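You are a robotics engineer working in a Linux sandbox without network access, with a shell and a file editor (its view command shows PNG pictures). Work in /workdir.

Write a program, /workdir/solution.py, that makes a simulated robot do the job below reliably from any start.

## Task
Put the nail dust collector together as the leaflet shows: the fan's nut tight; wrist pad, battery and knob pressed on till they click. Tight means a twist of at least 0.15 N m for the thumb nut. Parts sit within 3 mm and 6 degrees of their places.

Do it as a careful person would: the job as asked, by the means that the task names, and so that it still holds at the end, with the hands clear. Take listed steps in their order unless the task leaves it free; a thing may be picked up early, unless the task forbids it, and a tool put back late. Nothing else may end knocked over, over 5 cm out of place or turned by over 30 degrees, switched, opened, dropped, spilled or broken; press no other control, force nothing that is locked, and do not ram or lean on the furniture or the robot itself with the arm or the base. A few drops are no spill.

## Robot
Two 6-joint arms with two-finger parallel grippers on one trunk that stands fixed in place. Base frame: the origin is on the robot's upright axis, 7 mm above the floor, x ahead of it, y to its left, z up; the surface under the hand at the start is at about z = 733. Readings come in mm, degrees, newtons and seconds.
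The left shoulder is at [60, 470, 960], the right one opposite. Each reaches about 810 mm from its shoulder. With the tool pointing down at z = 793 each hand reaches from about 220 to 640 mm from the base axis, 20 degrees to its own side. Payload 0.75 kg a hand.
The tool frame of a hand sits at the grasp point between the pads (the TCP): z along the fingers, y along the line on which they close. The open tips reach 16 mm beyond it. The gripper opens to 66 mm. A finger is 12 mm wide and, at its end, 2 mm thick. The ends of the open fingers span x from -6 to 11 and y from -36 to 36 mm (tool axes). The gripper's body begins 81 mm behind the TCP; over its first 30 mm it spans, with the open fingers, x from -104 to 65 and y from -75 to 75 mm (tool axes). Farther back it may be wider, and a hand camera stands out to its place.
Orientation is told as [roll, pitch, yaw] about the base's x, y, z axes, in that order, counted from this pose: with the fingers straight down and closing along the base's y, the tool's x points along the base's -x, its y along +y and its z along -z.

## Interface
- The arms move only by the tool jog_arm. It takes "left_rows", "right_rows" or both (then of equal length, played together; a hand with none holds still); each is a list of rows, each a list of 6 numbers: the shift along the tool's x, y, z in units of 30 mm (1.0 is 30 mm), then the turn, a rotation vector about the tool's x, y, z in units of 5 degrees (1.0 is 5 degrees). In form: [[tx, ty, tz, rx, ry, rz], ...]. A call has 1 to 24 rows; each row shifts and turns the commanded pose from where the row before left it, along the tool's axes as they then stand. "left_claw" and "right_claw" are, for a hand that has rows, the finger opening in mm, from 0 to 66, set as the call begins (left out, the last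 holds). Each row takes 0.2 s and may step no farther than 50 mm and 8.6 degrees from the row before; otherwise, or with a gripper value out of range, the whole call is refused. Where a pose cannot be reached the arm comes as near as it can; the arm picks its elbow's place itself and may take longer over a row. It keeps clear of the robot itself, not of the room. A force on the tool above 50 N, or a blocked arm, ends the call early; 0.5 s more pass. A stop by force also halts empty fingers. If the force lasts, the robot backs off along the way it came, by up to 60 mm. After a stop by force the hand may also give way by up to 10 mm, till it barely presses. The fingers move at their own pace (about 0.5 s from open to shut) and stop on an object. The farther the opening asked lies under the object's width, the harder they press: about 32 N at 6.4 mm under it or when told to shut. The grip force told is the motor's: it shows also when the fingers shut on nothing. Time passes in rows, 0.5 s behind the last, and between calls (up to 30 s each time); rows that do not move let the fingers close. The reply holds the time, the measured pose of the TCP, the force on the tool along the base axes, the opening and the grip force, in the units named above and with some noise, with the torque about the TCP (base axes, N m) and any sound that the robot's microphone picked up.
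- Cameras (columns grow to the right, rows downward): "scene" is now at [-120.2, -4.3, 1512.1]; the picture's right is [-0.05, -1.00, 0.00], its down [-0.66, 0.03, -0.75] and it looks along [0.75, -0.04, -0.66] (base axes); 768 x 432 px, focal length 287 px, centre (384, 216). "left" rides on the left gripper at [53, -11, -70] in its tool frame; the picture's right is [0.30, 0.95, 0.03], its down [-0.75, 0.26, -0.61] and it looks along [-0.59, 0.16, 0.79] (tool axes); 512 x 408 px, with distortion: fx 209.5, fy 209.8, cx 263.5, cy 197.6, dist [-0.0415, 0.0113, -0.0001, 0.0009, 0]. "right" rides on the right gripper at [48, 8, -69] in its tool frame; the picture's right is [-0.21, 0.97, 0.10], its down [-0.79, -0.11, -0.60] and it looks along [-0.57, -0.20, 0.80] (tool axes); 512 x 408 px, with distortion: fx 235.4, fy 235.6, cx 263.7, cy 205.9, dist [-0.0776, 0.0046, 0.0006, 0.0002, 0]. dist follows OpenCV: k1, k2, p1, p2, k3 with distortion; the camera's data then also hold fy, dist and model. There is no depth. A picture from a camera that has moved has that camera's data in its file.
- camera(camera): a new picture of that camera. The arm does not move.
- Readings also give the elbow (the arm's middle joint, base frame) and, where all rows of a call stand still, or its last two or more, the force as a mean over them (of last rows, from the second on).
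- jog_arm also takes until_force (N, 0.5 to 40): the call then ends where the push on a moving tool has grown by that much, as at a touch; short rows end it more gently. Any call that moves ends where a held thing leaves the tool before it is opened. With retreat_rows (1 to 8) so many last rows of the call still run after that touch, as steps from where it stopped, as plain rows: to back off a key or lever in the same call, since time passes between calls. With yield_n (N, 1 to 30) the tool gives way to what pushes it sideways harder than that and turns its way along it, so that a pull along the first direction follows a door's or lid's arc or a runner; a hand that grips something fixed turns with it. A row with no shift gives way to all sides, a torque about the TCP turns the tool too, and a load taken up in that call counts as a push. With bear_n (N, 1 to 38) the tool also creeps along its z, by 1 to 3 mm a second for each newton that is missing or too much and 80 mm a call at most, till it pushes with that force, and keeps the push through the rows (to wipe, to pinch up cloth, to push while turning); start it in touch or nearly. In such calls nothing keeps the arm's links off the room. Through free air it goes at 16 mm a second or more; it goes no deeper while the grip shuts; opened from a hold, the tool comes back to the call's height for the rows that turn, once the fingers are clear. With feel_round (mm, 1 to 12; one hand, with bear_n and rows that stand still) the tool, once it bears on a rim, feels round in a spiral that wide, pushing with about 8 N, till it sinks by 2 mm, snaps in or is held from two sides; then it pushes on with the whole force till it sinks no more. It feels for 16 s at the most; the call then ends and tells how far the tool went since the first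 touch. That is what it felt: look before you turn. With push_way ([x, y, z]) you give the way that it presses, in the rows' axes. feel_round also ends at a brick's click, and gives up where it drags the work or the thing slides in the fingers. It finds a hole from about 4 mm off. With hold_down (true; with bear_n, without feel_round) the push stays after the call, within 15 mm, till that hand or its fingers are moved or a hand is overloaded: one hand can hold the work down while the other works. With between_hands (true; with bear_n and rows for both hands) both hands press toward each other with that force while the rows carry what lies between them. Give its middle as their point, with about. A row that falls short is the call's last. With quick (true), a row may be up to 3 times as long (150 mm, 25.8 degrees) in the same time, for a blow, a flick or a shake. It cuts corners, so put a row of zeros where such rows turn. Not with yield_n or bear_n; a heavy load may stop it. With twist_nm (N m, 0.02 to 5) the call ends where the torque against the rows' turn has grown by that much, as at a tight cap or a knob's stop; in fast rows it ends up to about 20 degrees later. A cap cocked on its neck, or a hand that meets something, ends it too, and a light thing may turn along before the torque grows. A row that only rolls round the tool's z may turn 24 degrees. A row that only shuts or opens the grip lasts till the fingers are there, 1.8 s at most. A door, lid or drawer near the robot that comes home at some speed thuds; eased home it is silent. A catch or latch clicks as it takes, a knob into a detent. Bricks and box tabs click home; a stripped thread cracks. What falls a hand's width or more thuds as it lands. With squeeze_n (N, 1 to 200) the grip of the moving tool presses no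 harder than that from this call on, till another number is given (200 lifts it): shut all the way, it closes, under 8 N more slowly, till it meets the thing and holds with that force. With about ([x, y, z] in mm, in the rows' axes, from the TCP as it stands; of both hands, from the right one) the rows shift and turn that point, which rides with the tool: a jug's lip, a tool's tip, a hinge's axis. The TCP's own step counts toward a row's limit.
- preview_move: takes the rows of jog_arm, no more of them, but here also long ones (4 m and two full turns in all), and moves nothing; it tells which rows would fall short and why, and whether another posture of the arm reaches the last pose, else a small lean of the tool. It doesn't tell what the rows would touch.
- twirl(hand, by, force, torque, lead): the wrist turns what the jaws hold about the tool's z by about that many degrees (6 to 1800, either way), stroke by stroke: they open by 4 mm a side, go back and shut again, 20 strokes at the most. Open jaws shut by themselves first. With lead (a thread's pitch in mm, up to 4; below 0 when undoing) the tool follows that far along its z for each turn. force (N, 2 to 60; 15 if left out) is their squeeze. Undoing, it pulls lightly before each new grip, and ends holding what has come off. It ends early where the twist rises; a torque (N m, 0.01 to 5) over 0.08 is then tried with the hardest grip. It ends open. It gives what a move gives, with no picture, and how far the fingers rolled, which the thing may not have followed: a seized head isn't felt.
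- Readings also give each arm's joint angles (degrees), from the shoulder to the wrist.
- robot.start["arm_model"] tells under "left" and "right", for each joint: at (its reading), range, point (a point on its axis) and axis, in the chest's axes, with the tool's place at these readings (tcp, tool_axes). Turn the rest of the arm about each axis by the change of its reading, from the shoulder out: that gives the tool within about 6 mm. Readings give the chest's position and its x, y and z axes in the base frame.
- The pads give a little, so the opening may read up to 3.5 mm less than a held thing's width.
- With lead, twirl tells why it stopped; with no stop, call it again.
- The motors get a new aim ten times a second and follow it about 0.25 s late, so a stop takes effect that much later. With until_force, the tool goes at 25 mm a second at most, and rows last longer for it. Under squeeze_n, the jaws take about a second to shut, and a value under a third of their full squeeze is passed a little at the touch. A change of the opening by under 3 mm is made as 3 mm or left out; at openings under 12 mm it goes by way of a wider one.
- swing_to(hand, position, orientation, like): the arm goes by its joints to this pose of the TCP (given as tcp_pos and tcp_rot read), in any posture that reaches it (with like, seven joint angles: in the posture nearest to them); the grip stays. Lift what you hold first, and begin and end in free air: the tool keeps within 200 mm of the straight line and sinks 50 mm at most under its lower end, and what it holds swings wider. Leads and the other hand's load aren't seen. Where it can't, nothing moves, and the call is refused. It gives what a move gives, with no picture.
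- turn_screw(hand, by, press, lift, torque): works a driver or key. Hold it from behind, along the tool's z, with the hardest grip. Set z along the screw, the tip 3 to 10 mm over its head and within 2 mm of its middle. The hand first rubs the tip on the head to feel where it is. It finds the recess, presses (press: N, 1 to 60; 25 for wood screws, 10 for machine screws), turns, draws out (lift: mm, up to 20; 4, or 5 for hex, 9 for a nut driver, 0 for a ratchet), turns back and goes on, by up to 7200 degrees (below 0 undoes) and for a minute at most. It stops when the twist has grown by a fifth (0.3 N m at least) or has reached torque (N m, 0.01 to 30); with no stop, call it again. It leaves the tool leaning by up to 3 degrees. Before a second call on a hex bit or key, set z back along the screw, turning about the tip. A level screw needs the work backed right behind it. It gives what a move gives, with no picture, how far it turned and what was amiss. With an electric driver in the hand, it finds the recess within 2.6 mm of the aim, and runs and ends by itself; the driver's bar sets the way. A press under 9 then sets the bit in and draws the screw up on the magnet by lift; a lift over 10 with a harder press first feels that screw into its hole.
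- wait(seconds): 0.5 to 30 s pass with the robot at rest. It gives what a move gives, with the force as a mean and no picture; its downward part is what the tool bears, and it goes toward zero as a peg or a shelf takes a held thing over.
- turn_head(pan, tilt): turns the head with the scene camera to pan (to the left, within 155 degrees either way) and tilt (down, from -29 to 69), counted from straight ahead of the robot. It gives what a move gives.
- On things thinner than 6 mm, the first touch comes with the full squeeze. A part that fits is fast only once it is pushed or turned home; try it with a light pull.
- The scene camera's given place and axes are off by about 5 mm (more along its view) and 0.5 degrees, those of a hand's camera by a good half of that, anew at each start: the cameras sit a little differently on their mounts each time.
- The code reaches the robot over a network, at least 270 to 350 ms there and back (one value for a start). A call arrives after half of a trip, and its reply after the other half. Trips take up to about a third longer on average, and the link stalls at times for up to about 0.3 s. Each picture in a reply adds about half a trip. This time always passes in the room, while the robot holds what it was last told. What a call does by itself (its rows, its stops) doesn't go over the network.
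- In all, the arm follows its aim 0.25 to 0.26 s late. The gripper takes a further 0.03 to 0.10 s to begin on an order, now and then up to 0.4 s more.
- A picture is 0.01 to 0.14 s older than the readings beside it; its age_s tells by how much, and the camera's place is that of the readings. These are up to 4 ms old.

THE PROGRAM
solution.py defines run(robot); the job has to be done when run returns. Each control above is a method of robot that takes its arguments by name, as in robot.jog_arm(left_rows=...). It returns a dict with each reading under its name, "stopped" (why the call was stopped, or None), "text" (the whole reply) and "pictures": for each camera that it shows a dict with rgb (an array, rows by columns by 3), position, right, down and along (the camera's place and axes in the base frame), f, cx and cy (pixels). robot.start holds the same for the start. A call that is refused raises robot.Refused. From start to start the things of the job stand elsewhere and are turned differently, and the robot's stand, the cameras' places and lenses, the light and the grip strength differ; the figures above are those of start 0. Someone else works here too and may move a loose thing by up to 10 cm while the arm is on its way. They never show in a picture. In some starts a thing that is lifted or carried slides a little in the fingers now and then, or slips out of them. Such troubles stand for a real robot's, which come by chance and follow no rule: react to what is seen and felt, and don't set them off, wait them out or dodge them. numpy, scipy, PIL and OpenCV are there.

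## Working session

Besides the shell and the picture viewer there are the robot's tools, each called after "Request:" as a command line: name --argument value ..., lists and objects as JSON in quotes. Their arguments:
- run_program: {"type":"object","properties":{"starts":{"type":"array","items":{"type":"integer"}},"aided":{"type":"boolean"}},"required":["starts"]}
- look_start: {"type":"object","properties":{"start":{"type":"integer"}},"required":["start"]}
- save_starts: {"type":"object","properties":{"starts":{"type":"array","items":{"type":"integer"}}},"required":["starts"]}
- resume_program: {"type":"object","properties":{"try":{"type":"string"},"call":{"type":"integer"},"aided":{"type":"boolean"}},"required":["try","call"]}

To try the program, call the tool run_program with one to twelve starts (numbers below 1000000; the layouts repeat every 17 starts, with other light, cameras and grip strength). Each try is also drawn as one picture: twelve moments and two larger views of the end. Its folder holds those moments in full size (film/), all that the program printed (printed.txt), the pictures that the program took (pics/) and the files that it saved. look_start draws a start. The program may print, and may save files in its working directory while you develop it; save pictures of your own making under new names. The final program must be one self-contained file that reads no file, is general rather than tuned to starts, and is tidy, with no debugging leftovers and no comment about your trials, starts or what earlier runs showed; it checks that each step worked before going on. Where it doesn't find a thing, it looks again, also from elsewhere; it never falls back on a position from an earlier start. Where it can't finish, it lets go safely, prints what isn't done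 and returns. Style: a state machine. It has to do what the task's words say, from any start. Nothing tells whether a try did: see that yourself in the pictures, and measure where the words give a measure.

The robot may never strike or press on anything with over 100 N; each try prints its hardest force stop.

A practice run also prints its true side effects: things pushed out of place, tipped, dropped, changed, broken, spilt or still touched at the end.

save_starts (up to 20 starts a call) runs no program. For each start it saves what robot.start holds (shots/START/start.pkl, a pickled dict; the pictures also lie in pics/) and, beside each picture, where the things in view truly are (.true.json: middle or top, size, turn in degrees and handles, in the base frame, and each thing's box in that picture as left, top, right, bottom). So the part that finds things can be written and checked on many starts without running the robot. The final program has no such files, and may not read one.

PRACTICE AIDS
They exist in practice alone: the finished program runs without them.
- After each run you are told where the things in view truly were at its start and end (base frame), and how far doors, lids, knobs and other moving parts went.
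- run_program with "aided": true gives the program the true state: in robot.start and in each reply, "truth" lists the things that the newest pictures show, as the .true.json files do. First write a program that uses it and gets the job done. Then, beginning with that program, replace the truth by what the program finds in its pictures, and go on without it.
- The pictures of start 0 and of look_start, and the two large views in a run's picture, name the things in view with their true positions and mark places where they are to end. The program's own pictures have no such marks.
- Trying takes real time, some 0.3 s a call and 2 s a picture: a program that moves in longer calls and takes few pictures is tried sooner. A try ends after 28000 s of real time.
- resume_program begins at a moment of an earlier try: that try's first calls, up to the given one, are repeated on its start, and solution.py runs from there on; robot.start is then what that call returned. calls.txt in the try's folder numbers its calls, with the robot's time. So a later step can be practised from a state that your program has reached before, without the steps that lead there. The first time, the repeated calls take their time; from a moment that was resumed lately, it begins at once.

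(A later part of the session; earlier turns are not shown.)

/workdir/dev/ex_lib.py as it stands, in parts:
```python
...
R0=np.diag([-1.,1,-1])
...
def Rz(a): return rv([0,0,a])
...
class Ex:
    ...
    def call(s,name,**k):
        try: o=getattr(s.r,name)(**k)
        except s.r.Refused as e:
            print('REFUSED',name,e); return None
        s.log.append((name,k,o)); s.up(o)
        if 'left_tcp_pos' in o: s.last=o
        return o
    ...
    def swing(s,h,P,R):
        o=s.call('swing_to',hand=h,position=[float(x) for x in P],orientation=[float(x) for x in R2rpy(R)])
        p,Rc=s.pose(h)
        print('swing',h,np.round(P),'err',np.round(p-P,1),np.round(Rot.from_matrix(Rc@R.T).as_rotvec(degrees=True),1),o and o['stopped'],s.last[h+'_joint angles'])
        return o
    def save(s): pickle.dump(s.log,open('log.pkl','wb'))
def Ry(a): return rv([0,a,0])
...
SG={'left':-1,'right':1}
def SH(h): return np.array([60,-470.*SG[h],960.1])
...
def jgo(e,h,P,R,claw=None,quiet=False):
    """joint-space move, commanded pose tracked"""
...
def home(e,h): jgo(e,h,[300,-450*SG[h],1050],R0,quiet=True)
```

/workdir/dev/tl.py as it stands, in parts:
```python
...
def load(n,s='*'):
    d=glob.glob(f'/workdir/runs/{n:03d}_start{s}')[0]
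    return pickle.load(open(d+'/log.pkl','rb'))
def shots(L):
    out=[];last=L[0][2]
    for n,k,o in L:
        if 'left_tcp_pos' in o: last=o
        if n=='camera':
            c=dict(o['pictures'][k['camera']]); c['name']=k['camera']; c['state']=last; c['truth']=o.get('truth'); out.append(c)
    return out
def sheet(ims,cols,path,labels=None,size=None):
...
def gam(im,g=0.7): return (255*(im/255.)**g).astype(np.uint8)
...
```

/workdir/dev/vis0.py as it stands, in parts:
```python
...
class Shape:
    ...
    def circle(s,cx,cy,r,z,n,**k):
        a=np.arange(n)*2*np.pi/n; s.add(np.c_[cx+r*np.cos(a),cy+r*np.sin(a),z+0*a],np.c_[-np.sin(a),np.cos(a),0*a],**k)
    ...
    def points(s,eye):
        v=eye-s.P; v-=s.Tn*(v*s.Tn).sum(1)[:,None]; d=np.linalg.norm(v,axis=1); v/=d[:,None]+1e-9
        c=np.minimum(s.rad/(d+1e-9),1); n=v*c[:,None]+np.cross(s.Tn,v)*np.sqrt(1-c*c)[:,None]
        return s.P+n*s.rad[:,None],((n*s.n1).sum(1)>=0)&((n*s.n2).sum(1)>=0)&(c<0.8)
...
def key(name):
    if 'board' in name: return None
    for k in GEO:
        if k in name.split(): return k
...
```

```bash
cd /workdir/dev; python -c "
from tl import *
L=load(3); S=shots(L)
I=[3,13,17,21,26,36,41,47,53]
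sheet([gam(S[i]['rgb']) for i in I],3,'a.png',I)
L=load(2); S=shots(L)
sheet([gam(S[i]['rgb']) for i in range(1,13)],4,'b.png',list(range(1,13)),(400,319))
import pickle
print(pickle.load(open('ba4.pkl','rb'))[1])
" | sed 's/np.float64//g' | python -c "
import sys,re
print(re.sub(r'\((-?\d+\.\d\d)\d+\)',r'\1',sys.stdin.read()))"
```

```text
{'base': {'cx': -38.52, 'cy': 11.50, 'a': 51.80, 'a2': 51.8, 'zr': 22.54, 'wx': 65.47, 'wy': 34.62, 'wa': 20.51, 'wb': 12.81, 'zc': 40.35, 'x0': 29.71, 'x1': 100.23, 'y1': 72.35, 'zp': 17.11, 'zd': 21.77, 'kx': 65.44, 'ky': -34.71, 'zk': 49.52, 'rd': 19.75, 'rs': 2.85, 'rs2': 3.79, 'zs': 53.5, 'rk': 2.82, 'rk2': 2.77, 'rc': 3.77, 'L': 104, 'W': 78.24, 'z0': -2.83, 'rp': 3.57}, 'duct': {'a': 60.62, 'b': 72.10, 'h': 77.2, 'z0': 1.17, 'cy': 11.57, 'm': 52.50, 'zm': 77.28, 'sy': -57.44, 'sa': 30.64, 'sb': 4.88, 'gp': 14.44, 'gw': 1.30, 'zg': 43.98}, 'teal': {'a': 52.09, 'h': 15.4, 'z0': 1.93, 'i': 47.96, 'bar': 3.73}, 'yellow': {'a': 52.10, 'h': 15.4, 'z0': 1.68, 'i': 48.05, 'bar': 3.68}, 'grille': {'a': 52.17, 'h': 4.61, 'p': 7.70, 'sy': 26.97, 'sa': 1.91, 'sb': 18.10, 'ha': 16.98, 'hb': 2.87, 'hz': 15.4}, 'nut': {'r': 12.50, 'h': 12.5, 'z0': -0.47, 'b': 3.92}, 'knob': {'r': 13.40, 'h': 17.4, 'z0': 1.72}, 'rotor': {'r': 16.27, 'h': 19.2, 'z0': 0.13, 'b': 4.05}, 'pad': {'a': 57.63, 'b': 13.27, 'z0': 11.04, 'h': 32, 'r': 6.02}, 'battery': {'a': 18.88, 'b': 11.54, 'z0': 0, 'h': 68.09, 'r': 2.27}}
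```

View /workdir/pics/a.png

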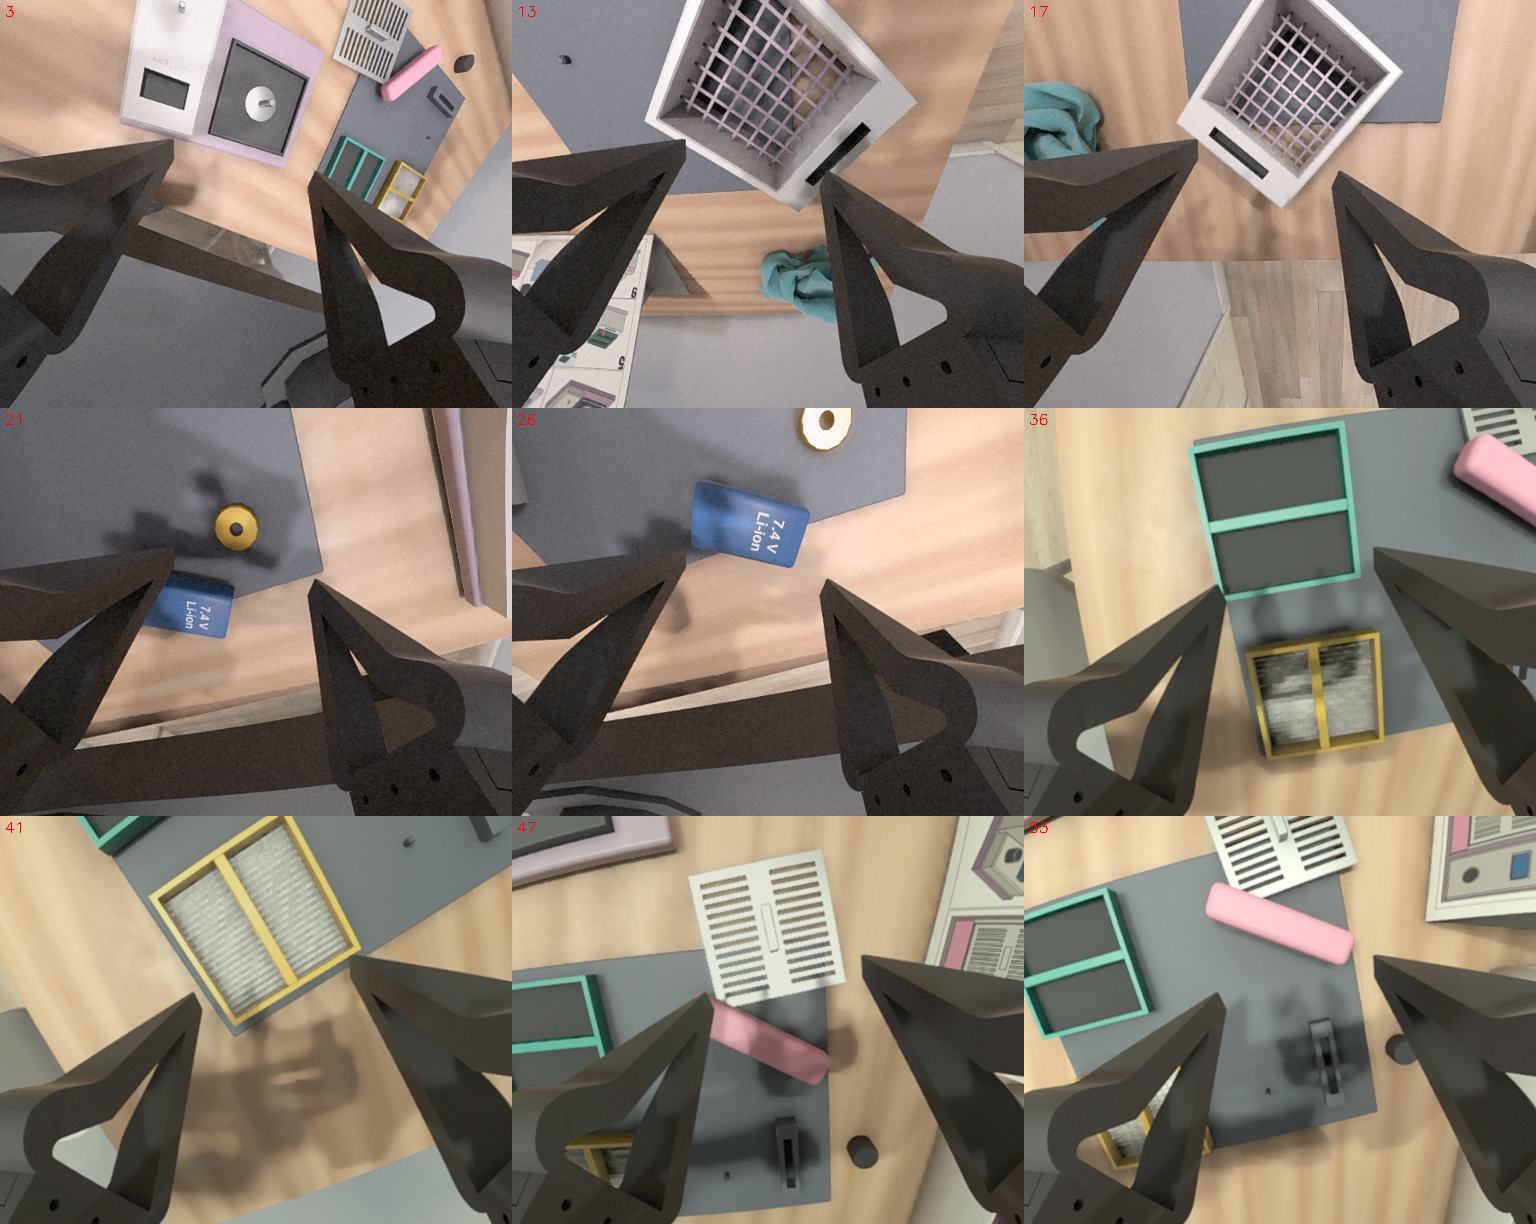

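View /workdir/pics/b.png

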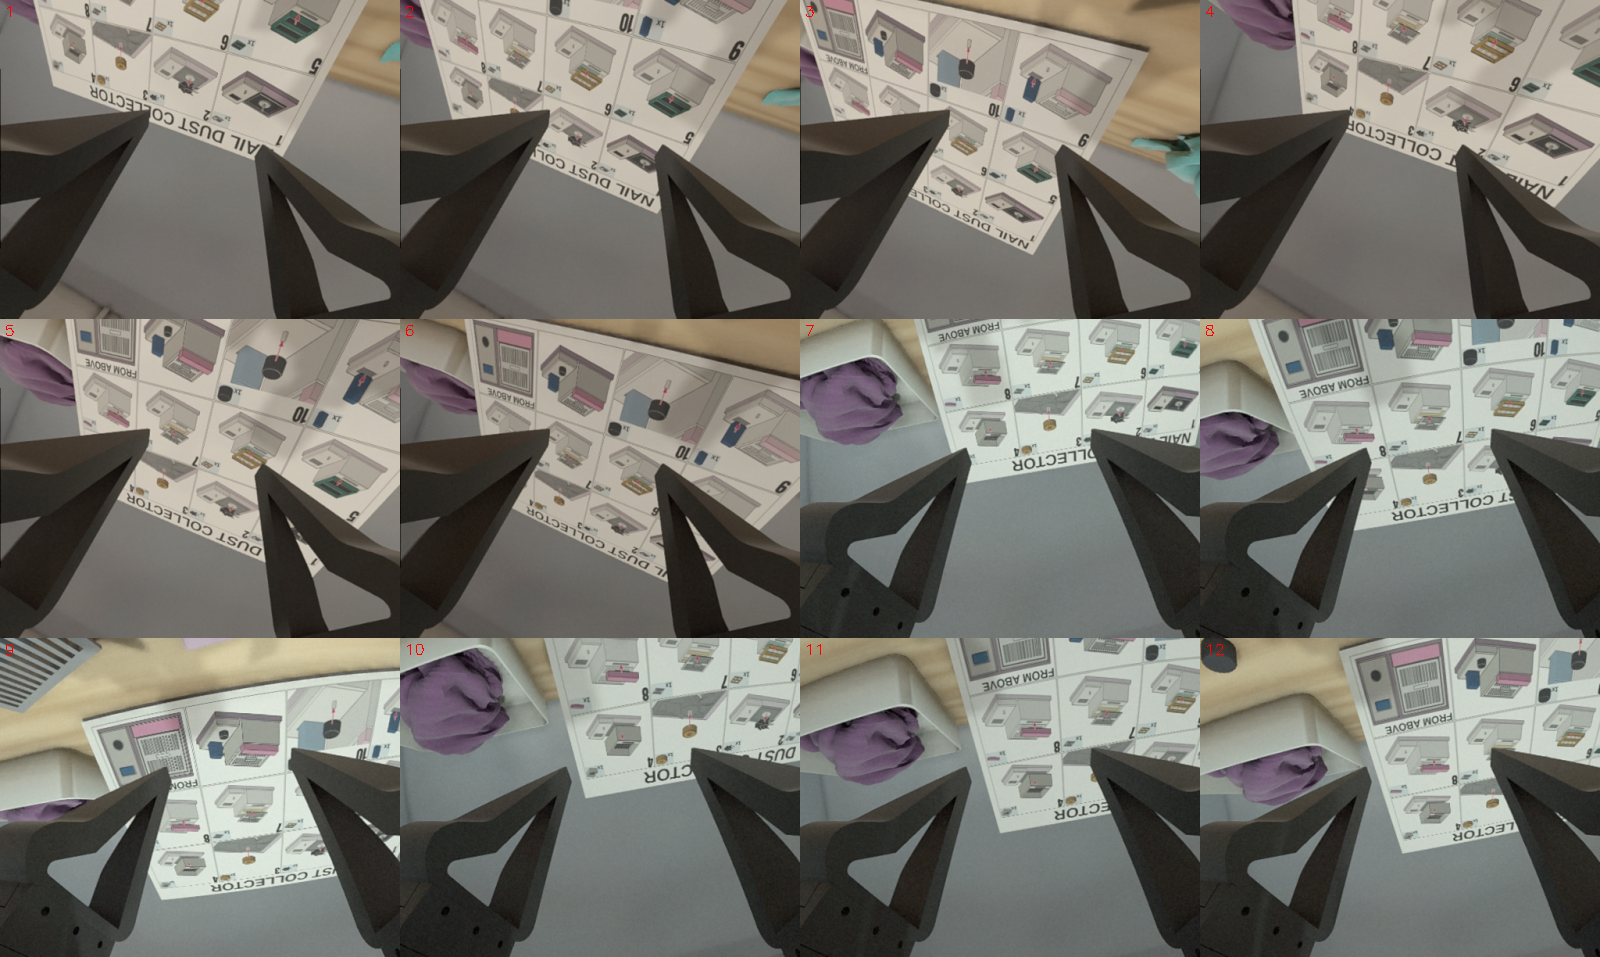

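```bash
cd /workdir/dev; cat > lay.py <<'E'
from vis0 import *
import json,sys
def things(s):
    out={}
    for f in sorted(glob.glob(f'/workdir/shots/{s}/pics/*.true.json')):
        t=json.load(open(f)); t=t.get('things',t) if isinstance(t,dict) else t
        for x in t: out[x['name']]=x
    return out
def top(T,k=.3):
    im=np.full((int(800*k),int(1340*k),3),255,np.uint8); f=lambda p:(int((670-p[1])*k),int((1000-p[0])*k))
    for s in (-1,1): cv2.circle(im,f((60,470*s)),int(585*k),(200,200,255),1)
    col=dict(base=(200,0,200),duct=(120,120,120),teal=(0,170,150),yellow=(220,180,0),grille=(60,60,60),nut=(255,120,0),knob=(0,0,0),rotor=(0,0,0),pad=(255,100,150),battery=(0,0,255))
    for n,t in T.items():
        kk=key(n); c=np.array(t.get('centre',t.get('top'))); sz=np.array(t['size']); R=Rz(t.get('yaw',0))[:2,:2]
        if kk in('rotor','nut','knob'): cv2.circle(im,f(c),int(sz[0]/2*k),col[kk],1 if kk=='rotor' else -1); continue
        if kk=='battery': sz=[38,67]
        P=[f(c[:2]+R@[a*sz[0]/2,b*sz[1]/2]) for a,b in((-1,-1),(1,-1),(1,1),(-1,1))]
        cv2.polylines(im,[np.array(P)],True,col.get(kk,(170,200,170)),1)
        if kk=='base': cv2.circle(im,f(c[:2]+R@[-38.5,11.5]),3,col[kk],-1); cv2.circle(im,f(c[:2]+R@[65,34]),3,(0,0,255),1)
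    return im
if __name__=='__main__':
    T=things(0); print([ (n,t) for n,t in T.items() if not key(n)])
    sheet([top(things(s)) for s in range(20)],4,'a.png')
E
python lay.py
```

```text
[('duct board', {'name': 'duct board', 'centre': [499.0, 330.0, 740.0], 'size': [273.0, 288.0, 14.0], 'yaw': -103.0, 'tilt': 0, 'foot_top_z': [733.0, 747.0], 'box': [221, 235, 326, 315]})]
```

View /workdir/pics/a.png

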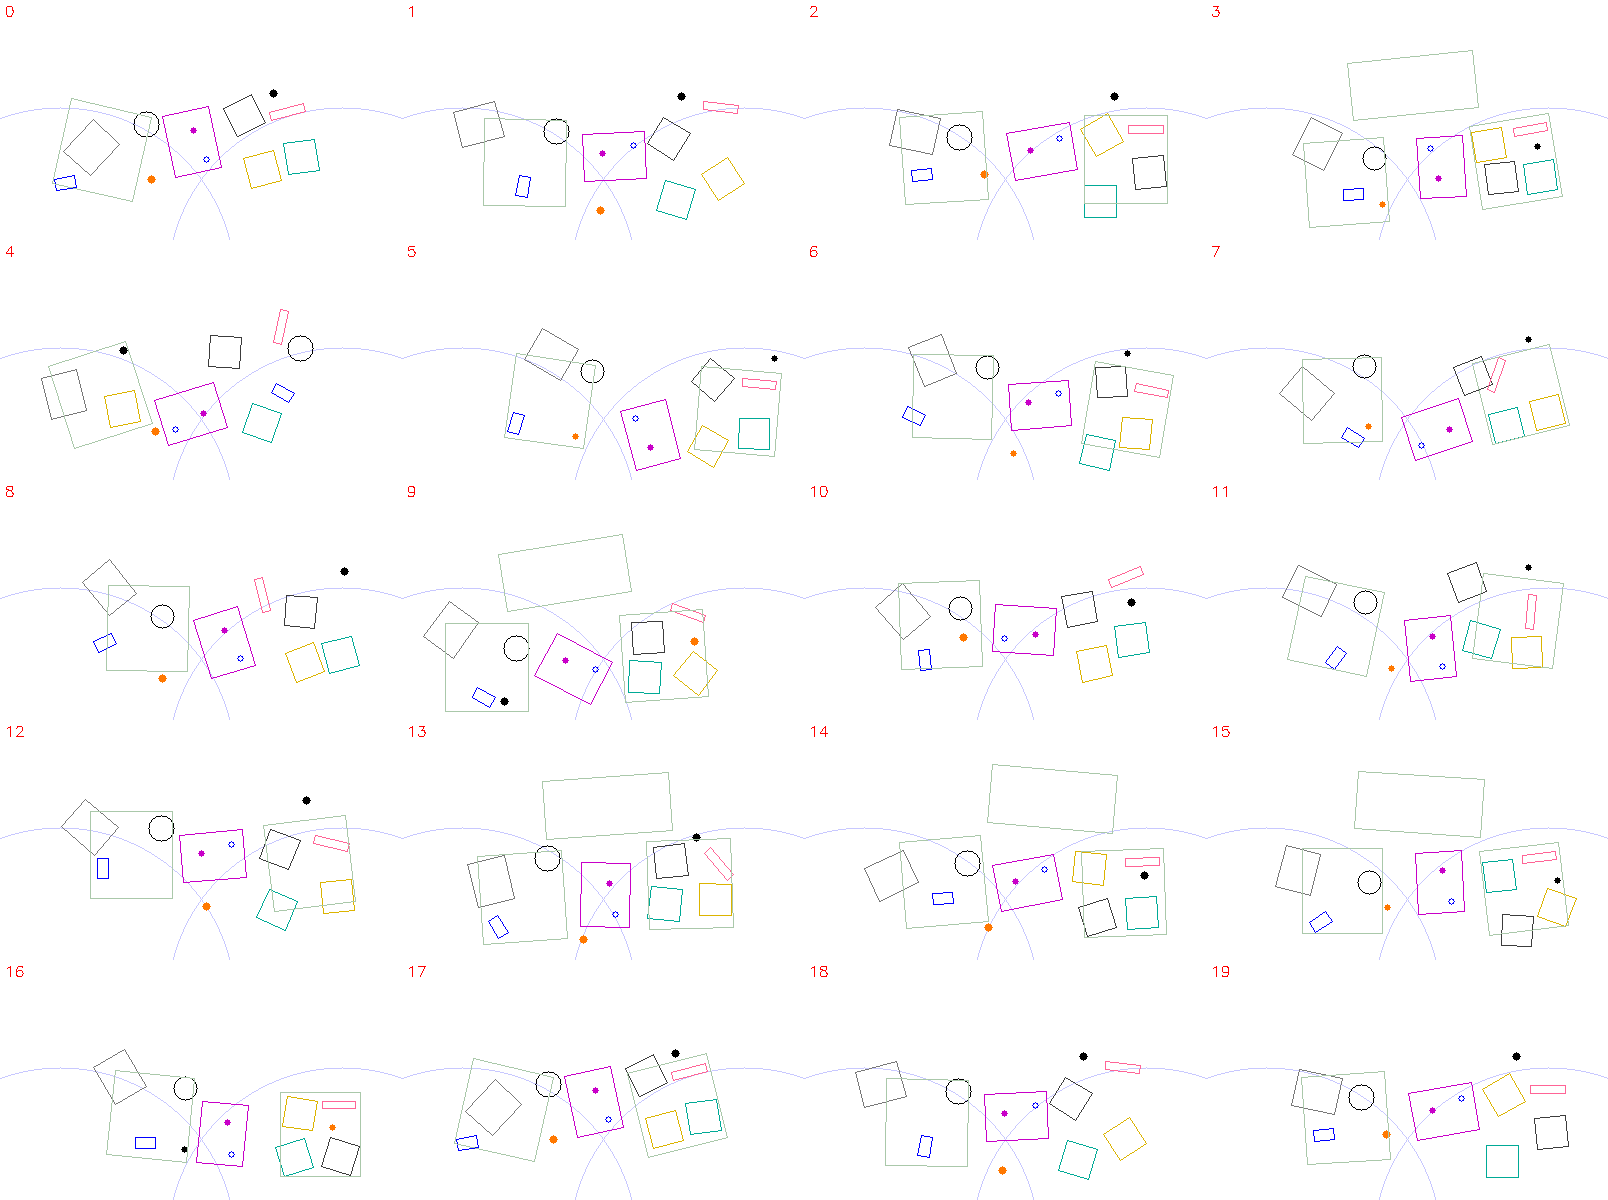

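```bash
cd /workdir/dev; cat > ex6.py <<'E'
def run(robot):
    e=Ex(robot); h='right'
    for k in SG: e.swing(k,[300,-450*SG[k],1050],R0)
    e.cmd={k:(np.array([300,-450.*SG[k],1050]),R0) for k in SG}
    def well():
        t=e.truth['dust collector base']; return np.array(t['centre'])+Rz(t['yaw'])@[65.5,34.6,13.6]
    e.call('camera',camera='scene')
    for z in (80,40,25):
        P=well(); d=P-SH(h); R=Rz(np.degrees(np.arctan2(d[1],d[0])))@Ry(-18)@R0
        jgo(e,h,P+[0,0,16+z],R,claw=0); e.call('camera',camera=h)
    jgo(e,h,P+[0,0,4],R); e.call('camera',camera=h)
    for i in range(1,8):
        jgo(e,h,P+[-20*i,0,4],R); print(e.truth['dust collector base'])
    for i in range(1,6):
        jgo(e,h,P+[-140,15*i,4],R); print(e.truth['dust collector base'])
    jgo(e,h,P+[-140,75,100],R); home(e,h); e.save()
E
cat ex_lib.py ex6.py > ../solution.py
```

```text
(no output)
```

Request:
run_program --starts '[0]' --aided true

```text
start 0: the program ran to its end; ended at 36 s after 25 calls; force stops 0; side effects: none; picture: runs/008_start0/film.png
truly, at the start (base frame, mm): dust collector base middle [526.0, 29.0, 759.0], turned -168.0 degrees; black fan rotor middle [584.0, 183.0, 748.0], turned -47.0 degrees; white fan duct middle [508.0, 364.0, 777.0], turned 47.0 degrees; teal carbon filter middle [477.0, -335.0, 746.0], turned 8.0 degrees; yellow pleated filter middle [435.0, -205.0, 746.0], turned 104.0 degrees; metal grille middle [615.0, -144.0, 746.0], turned 116.0 degrees; thumb nut middle [403.0, 164.0, 739.0], turned -66.0 degrees; pink wrist pad middle [627.0, -289.0, 756.0], turned -76.0 degrees; blue battery pack middle [389.0, 451.0, 750.0], turned -170.0 degrees; black speed knob middle [690.0, -240.0, 741.0], turned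 -60.0 degrees; duct board middle [499.0, 330.0, 740.0], turned -103.0 degrees
truly, at the end (base frame, mm): dust collector base middle [411.0, 47.0, 759.0], turned 155.0 degrees; black fan rotor middle [584.0, 183.0, 748.0], turned -47.0 degrees; white fan duct middle [508.0, 364.0, 777.0], turned 47.0 degrees; teal carbon filter middle [477.0, -335.0, 746.0], turned 8.0 degrees; yellow pleated filter middle [435.0, -205.0, 746.0], turned 104.0 degrees; metal grille middle [615.0, -144.0, 746.0], turned 116.0 degrees; thumb nut middle [403.0, 164.0, 739.0], turned -66.0 degrees; pink wrist pad middle [627.0, -289.0, 756.0], turned -76.0 degrees; blue battery pack middle [389.0, 451.0, 750.0], turned -170.0 degrees; black speed knob middle [690.0, -240.0, 741.0], turned -60.0 degrees; duct board middle [499.0, 330.0, 740.0], turned -103.0 degrees; filter board middle [514.0, -249.0, 742.0], turned -76.0 degrees
oot_top_z': [732.0, 799.0]}
go right [389. -18. 777.] err [14.3 -7.9 -4.5] dq [-1.6  0.8  0.  -0.5 -0.4 -0.4 -0.3] None F [11.5, 4.1, 6.0]
{'name': 'dust collector base', 'centre': [477.0, 3.0, 772.0], 'size': [207.0, 157.0, 53.0], 'yaw': 177.0, 'tilt': 8, 'foot_top_z': [731.0, 813.0]}
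go right [369. -18. 777.] err [14.7 -6.9 -4.4] dq [-1.6  0.8  0.  -0.6 -0.5 -0.4 -0.2] None F [12.0, 4.2, 6.6]
{'name': 'dust collector base', 'centre': [457.0, 4.0, 773.0], 'size': [207.0, 157.0, 53.0], 'yaw': 177.0, 'tilt': 9, 'foot_top_z': [731.0, 815.0]}
go right [349. -18. 777.] err [14.9 -6.  -3.9] dq [-1.6  0.9  0.  -0.7 -0.4 -0.3 -0.2] None F [11.2, 4.4, 6.3]
{'name': 'dust collector base', 'centre': [438.0, 4.0, 774.0], 'size': [207.0, 157.0, 53.0], 'yaw': 176.0, 'tilt': 9, 'foot_top_z': [731.0, 817.0]}
go right [329. -18. 777.] err [14.8 -5.  -3.6] dq [-1.6  0.8  0.  -0.8 -0.4 -0.3 -0.2] None F [10.9, 4.4, 5.8]
{'name': 'dust collector base', 'centre': [418.0, 5.0, 777.0], 'size': [207.0, 157.0, 53.0], 'yaw': 176.0, 'tilt': 11, 'foot_top_z': [731.0, 823.0]}
go right [329.  -3. 777.] err [ 6.2 -9.8 -3.6] dq [-1.  -0.1  0.   0.9 -0.4 -0.  -0.2] None F [-0.6, -12.1, 8.8]
{'name': 'dust collector base', 'centre': [411.0, 5.0, 759.0], 'size': [207.0, 157.0, 53.0], 'yaw': 169.0, 'tilt': 0, 'foot_top_z': [733.0, 786.0]}
go right [329.  12. 777.] err [  6.3 -10.9  -2.6] dq [-1.  -0.3  0.   1.  -0.4  0.4 -0.1] None F [-3.1, -16.4, 9.7]
{'name': 'dust collector base', 'centre': [412.0, 15.0, 759.0], 'size': [207.0, 157.0, 53.0], 'yaw': 167.0, 'tilt': 0, 'foot_top_z': [733.0, 786.0]}
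go right [329.  27. 777.] err [  6.7 -11.1  -2.2] dq [-1.  -0.4  0.   1.1 -0.4  0.3 -0.3] None F [-3.5, -16.2, 11.7]
{'name': 'dust collector base', 'centre': [414.0, 26.0, 759.0], 'size': [207.0, 157.0, 53.0], 'yaw': 164.0, 'tilt': 0, 'foot_top_z': [733.0, 786.0]}
go right [329.  42. 777.] err [  7.5 -10.1  -2.8] dq [-1.1 -0.2  0.   0.9 -0.4  0.3 -0.3] None F [-1.5, -13.7, 8.8]
{'name': 'dust collector base', 'centre': [414.0, 38.0, 759.0], 'size': [207.0, 157.0, 53.0], 'yaw': 161.0, 'tilt': 0, 'foot_top_z': [733.0, 786.0]}
go right [329.  57. 777.] err [ 6.1 -9.1 -4.5] dq [-0.9 -0.2  0.   1.1 -0.4 -0.1 -0.6] None F [-1.8, -12.3, 7.1]
{'name': 'dust collector base', 'centre': [413.0, 47.0, 759.0], 'size': [207.0, 157.0, 53.0], 'yaw': 156.0, 'tilt': 0, 'foot_top_z': [733.0, 786.0]}
go right [329.  57. 873.] err [ -1.8  -8.6 -34.5] dq [-0.2  2.9  0.   1.  -0.1 -0.4 -0. ] None F [-0.1, -0.5, -2.7]
```

```bash
cd /workdir/dev; head -c 1800 ../runs/008_start0/printed.txt; python -c "
from tl import *
L=load(8); S=shots(L)
ims=[gam(s['rgb']) for s in S[3:5]]
import glob
for f in sorted(glob.glob('../runs/008_start0/film/*'))[7:9]: ims.append(cv2.imread(f)[:,:,::-1]); print(f,ims[-1].shape)
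sheet(ims,2,'a.png',None,(640,430))
"
```

```text
swing left [ 300  450 1050] err [ 1.8 -1.2 -4.1] [ 0.2  1.5 -0. ] None [5.1, -20.9, 0.0, 114.0, -0.1, 88.5, 5.0]
swing right [ 300 -450 1050] err [ 1.4  1.4 -5. ] [-0.1  1.4  0.2] None [5.1, -21.1, 0.0, 114.2, 0.0, 88.3, 4.8]
go right [469. -18. 869.] err [-2.5 -4.9 -9.6] dq [-0.1  0.3  0.   0.9  0.1  0.1 -0.1] None F [-4.4, -4.2, 1.3]
go right [469. -18. 829.] err [-0.6 -2.1 -4.5] dq [-0.1  0.3  0.   0.3  0.1  0.1 -0.1] None F [0.4, 0.9, 2.2]
go right [469. -18. 814.] err [-0.4 -1.8 -4.2] dq [-0.1  0.4  0.  -0.   0.1  0.3 -0.1] None F [1.2, 1.0, 1.8]
go right [469. -18. 777.] err [-0.4 -2.1 -3.3] dq [-0.1  0.3  0.  -0.1  0.1  0.3 -0.1] None F [0.7, 0.7, 1.9]
go right [449. -18. 777.] err [ 7.7 -4.4 -6.3] dq [-0.8  0.9  0.  -0.5  0.  -0.5 -0.1] None F [10.2, 7.8, 5.5]
{'name': 'dust collector base', 'centre': [522.0, 22.0, 763.0], 'size': [207.0, 157.0, 53.0], 'yaw': -171.0, 'tilt': 2, 'foot_top_z': [732.0, 794.0]}
go right [429. -18. 777.] err [ 8.3 -5.7 -6.6] dq [-1.   1.   0.  -0.6 -0.1 -0.1 -0.1] None F [7.8, 4.4, 6.1]
{'name': 'dust collector base', 'centre': [506.0, 13.0, 759.0], 'size': [207.0, 157.0, 53.0], 'yaw': -177.0, 'tilt': 0, 'foot_top_z': [733.0, 786.0]}
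go right [409. -18. 777.] err [12.4 -8.2 -6.1] dq [-1.4  0.9  0.  -0.4 -0.3 -0.4 -0.1] None F [11.0, 4.6, 6.8]
{'name': 'dust collector base', 'centre': [494.0, 5.0, 766.0], 'size': [207.0, 157.0, 53.0], 'yaw': 179.0, 'tilt': 4, 'foot_top_z': [732.0, 799.0]}
go right [389. -18. 777.] err [14.3 -7.9 -4.5] dq [-1.6  0.8  0.  -0.5 -0.4 -0.4 -0.3] None F [11.5, 4.1, 6.0]
{'name': 'dust collector base', 'centre': [477.0, 3.0, 772.0], 'size': [207.0, 157.0, 53.0], 'yaw': 177.0, 'tilt': 8, 'foot_top_z': [731.0, 813.0]}
go right [369. -18. 777.] err [14.7 -6.9 -4.4] dq [-1.6  0.8  0.  -0.6 -0.5 -0.4 -0.2] None F../runs/008_start0/film/07_26s.png (400, 640, 3)
../runs/008_start0/film/08_31s.png (400, 640, 3)
```

View /workdir/pics/a.png

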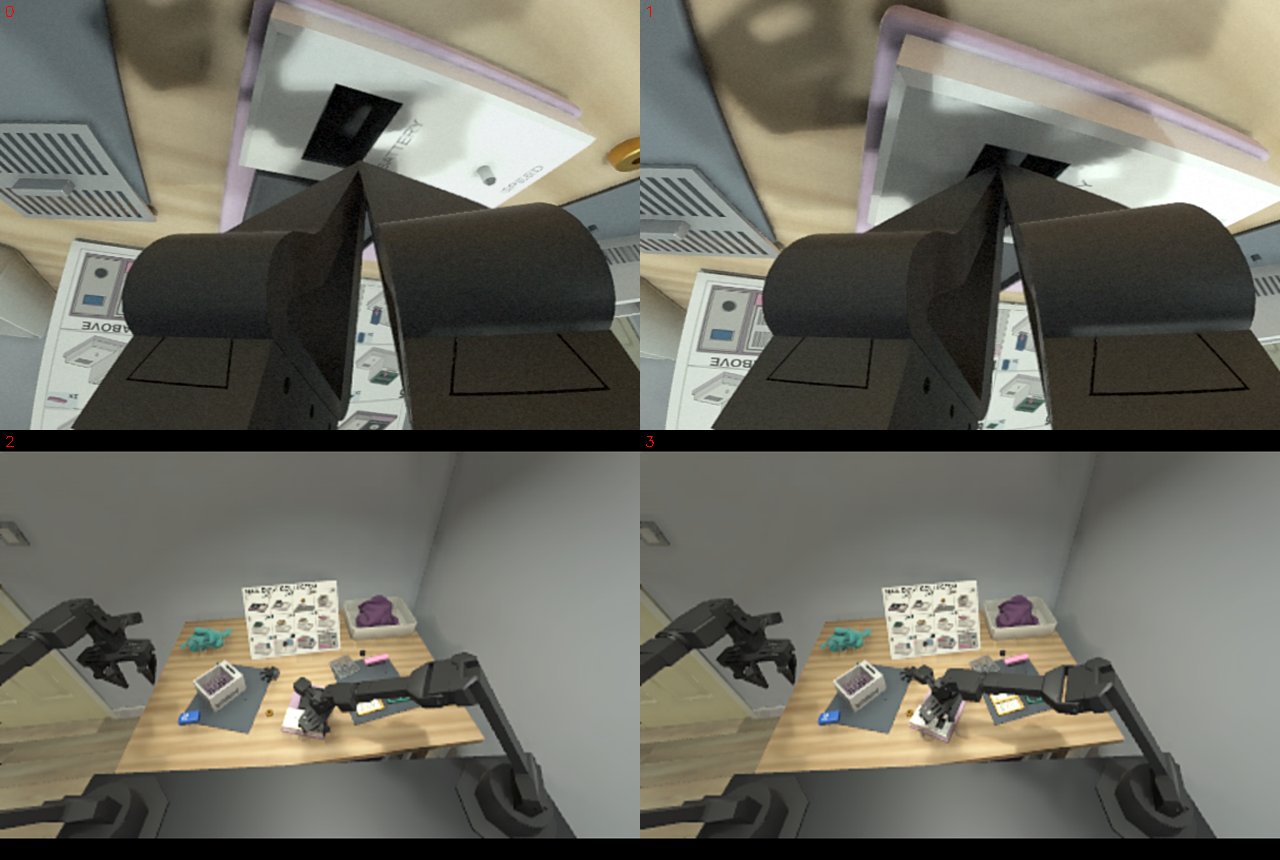

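```bash
mkdir -p /workdir/src; cd /workdir/src
cat > a_geometry.py <<'E'
"""Puts the nail dust collector together with two arms.

The scene camera finds the parts, the hand cameras measure them by fitting edge
models, and a state machine (class Job) takes them to their seats in the order of
the leaflet. Lengths are in mm, angles in degrees, and poses are 4 x 4 matrices.
"""
import itertools
import math
from collections import Counter, namedtuple

import cv2
import numpy as np


# ---------------------------------------------------------------- geometry

def shift(x=0.0, y=0.0, z=0.0):
    pose = np.eye(4)
    pose[:3, 3] = x, y, z
    return pose


def turn(x=0.0, y=0.0, z=0.0):
    """The pose that turns by the rotation vector (x, y, z)."""
    pose = np.eye(4)
    pose[:3, :3] = cv2.Rodrigues(np.radians([x, y, z]))[0]
    return pose


def nudge(step):
    """The pose of a six-vector: a shift and a rotation vector."""
    pose = turn(*step[3:])
    pose[:3, 3] = step[:3]
    return pose


def inverse(pose):
    back = np.eye(4)
    back[:3, :3] = pose[:3, :3].T
    back[:3, 3] = -pose[:3, 3] @ pose[:3, :3]
    return back


def between(first, second):
    """The six-vector that leads from the first pose to the second, in the first one's axes."""
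    step = inverse(first) @ second
    return np.r_[step[:3, 3], np.degrees(cv2.Rodrigues(step[:3, :3])[0].ravel())]


def place(pose, points):
    return np.asarray(points, float) @ pose[:3, :3].T + pose[:3, 3]


def scaled(pose, scale):
    pose = pose.copy()
    pose[:3, 3] *= scale
    return pose


def length(vectors):
    return np.linalg.norm(vectors, axis=-1)


def unit(vectors):
    return vectors / (length(vectors)[..., None] + 1e-9)


def bearing(vector):
    return math.degrees(math.atan2(vector[1], vector[0]))


def arccos(value):
    return math.degrees(math.acos(min(1.0, max(-1.0, value))))


def ring(count):
    """Unit vectors spread evenly round the z axis."""
    angles = np.arange(count) * 2 * np.pi / count
    return np.c_[np.cos(angles), np.sin(angles), np.zeros(count)]


def lattice(low, high, pitch):
    """Points that fill a box, its corners included."""
    axes = [np.linspace(a, b, math.ceil((b - a) / pitch) + 1) for a, b in zip(low, high)]
    return np.stack(np.meshgrid(*axes, indexing='ij'), -1).reshape(-1, len(low))


class Box:
    def __init__(self, low, high):
        self.low, self.high = np.array(low, float), np.array(high, float)

    def distance(self, points):
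        beyond = np.maximum(self.low - points, points - self.high)
        return length(np.maximum(beyond, 0)) + np.minimum(beyond.max(-1), 0)

    def hides(self, points, eye):
        rays = np.where(np.abs(eye - points) < 1e-6, 1e-6, eye - points)
        a, b = (self.low + 0.4 - points) / rays, (self.high - 0.4 - points) / rays
        return np.maximum(np.minimum(a, b).max(1), 0) < np.minimum(np.maximum(a, b).min(1), 1)

    def cloud(self):
        return lattice(self.low, self.high, 20)


class Drum:
    """An upright cylinder."""

    def __init__(self, radius, bottom, top, x=0.0, y=0.0):
        self.radius, self.bottom, self.top, self.axis = radius, bottom, top, np.array([x, y])

    def distance(self, points):
        beyond = np.c_[length(points[:, :2] - self.axis) - self.radius,
                       np.maximum(self.bottom - points[:, 2], points[:, 2] - self.top)]
        return length(np.maximum(beyond, 0)) + np.minimum(beyond.max(-1), 0)

    def hides(self, points, eye):
        rays = np.where(np.abs(eye - points) < 1e-6, 1e-6, eye - points)
        a, b = ((z - points[:, 2]) / rays[:, 2] for z in (self.bottom + 0.4, self.top - 0.4))
        enter, leave = np.maximum(np.minimum(a, b), 0), np.minimum(np.maximum(a, b), 1)
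        start, along = points[:, :2] - self.axis, rays[:, :2]
        nearest = np.clip(-(start * along).sum(1) / (along ** 2).sum(1), enter, leave)
        return (enter < leave) & (length(start + along * nearest[:, None]) < self.radius - 0.4)

    def cloud(self):
        disc = np.vstack([ring(12) * self.radius, ring(5) * self.radius / 2])
        return np.vstack([disc + [*self.axis, z] for z in (self.bottom, self.top)])
E
cd ../dev; python -c "
from tl import *
L=load(3); S=shots(L)
sheet([gam(S[i]['rgb'],.55)[:230,90:420] for i in (7,8,9,10,11,12)],3,'a.png',None,(528,368))
import lay
print(lay.things(4)['pink wrist pad']); print([t for n,t in lay.things(14).items() if 'leaf' in n])
"
```

```text
{'name': 'pink wrist pad', 'centre': [710.0, -266.0, 758.0], 'size': [114.0, 27.0, 31.0], 'yaw': -12.0, 'tilt': 91, 'foot_top_z': [740.0, 776.0], 'box': [553, 115, 571, 143]}
[{'name': 'leaflet', 'centre': [737.0, -158.0, 875.0], 'size': [420.0, 193.0, 265.0], 'yaw': -95.0, 'tilt': 0, 'foot_top_z': [743.0, 1008.0], 'box': [382, 46, 527, 155]}]
```

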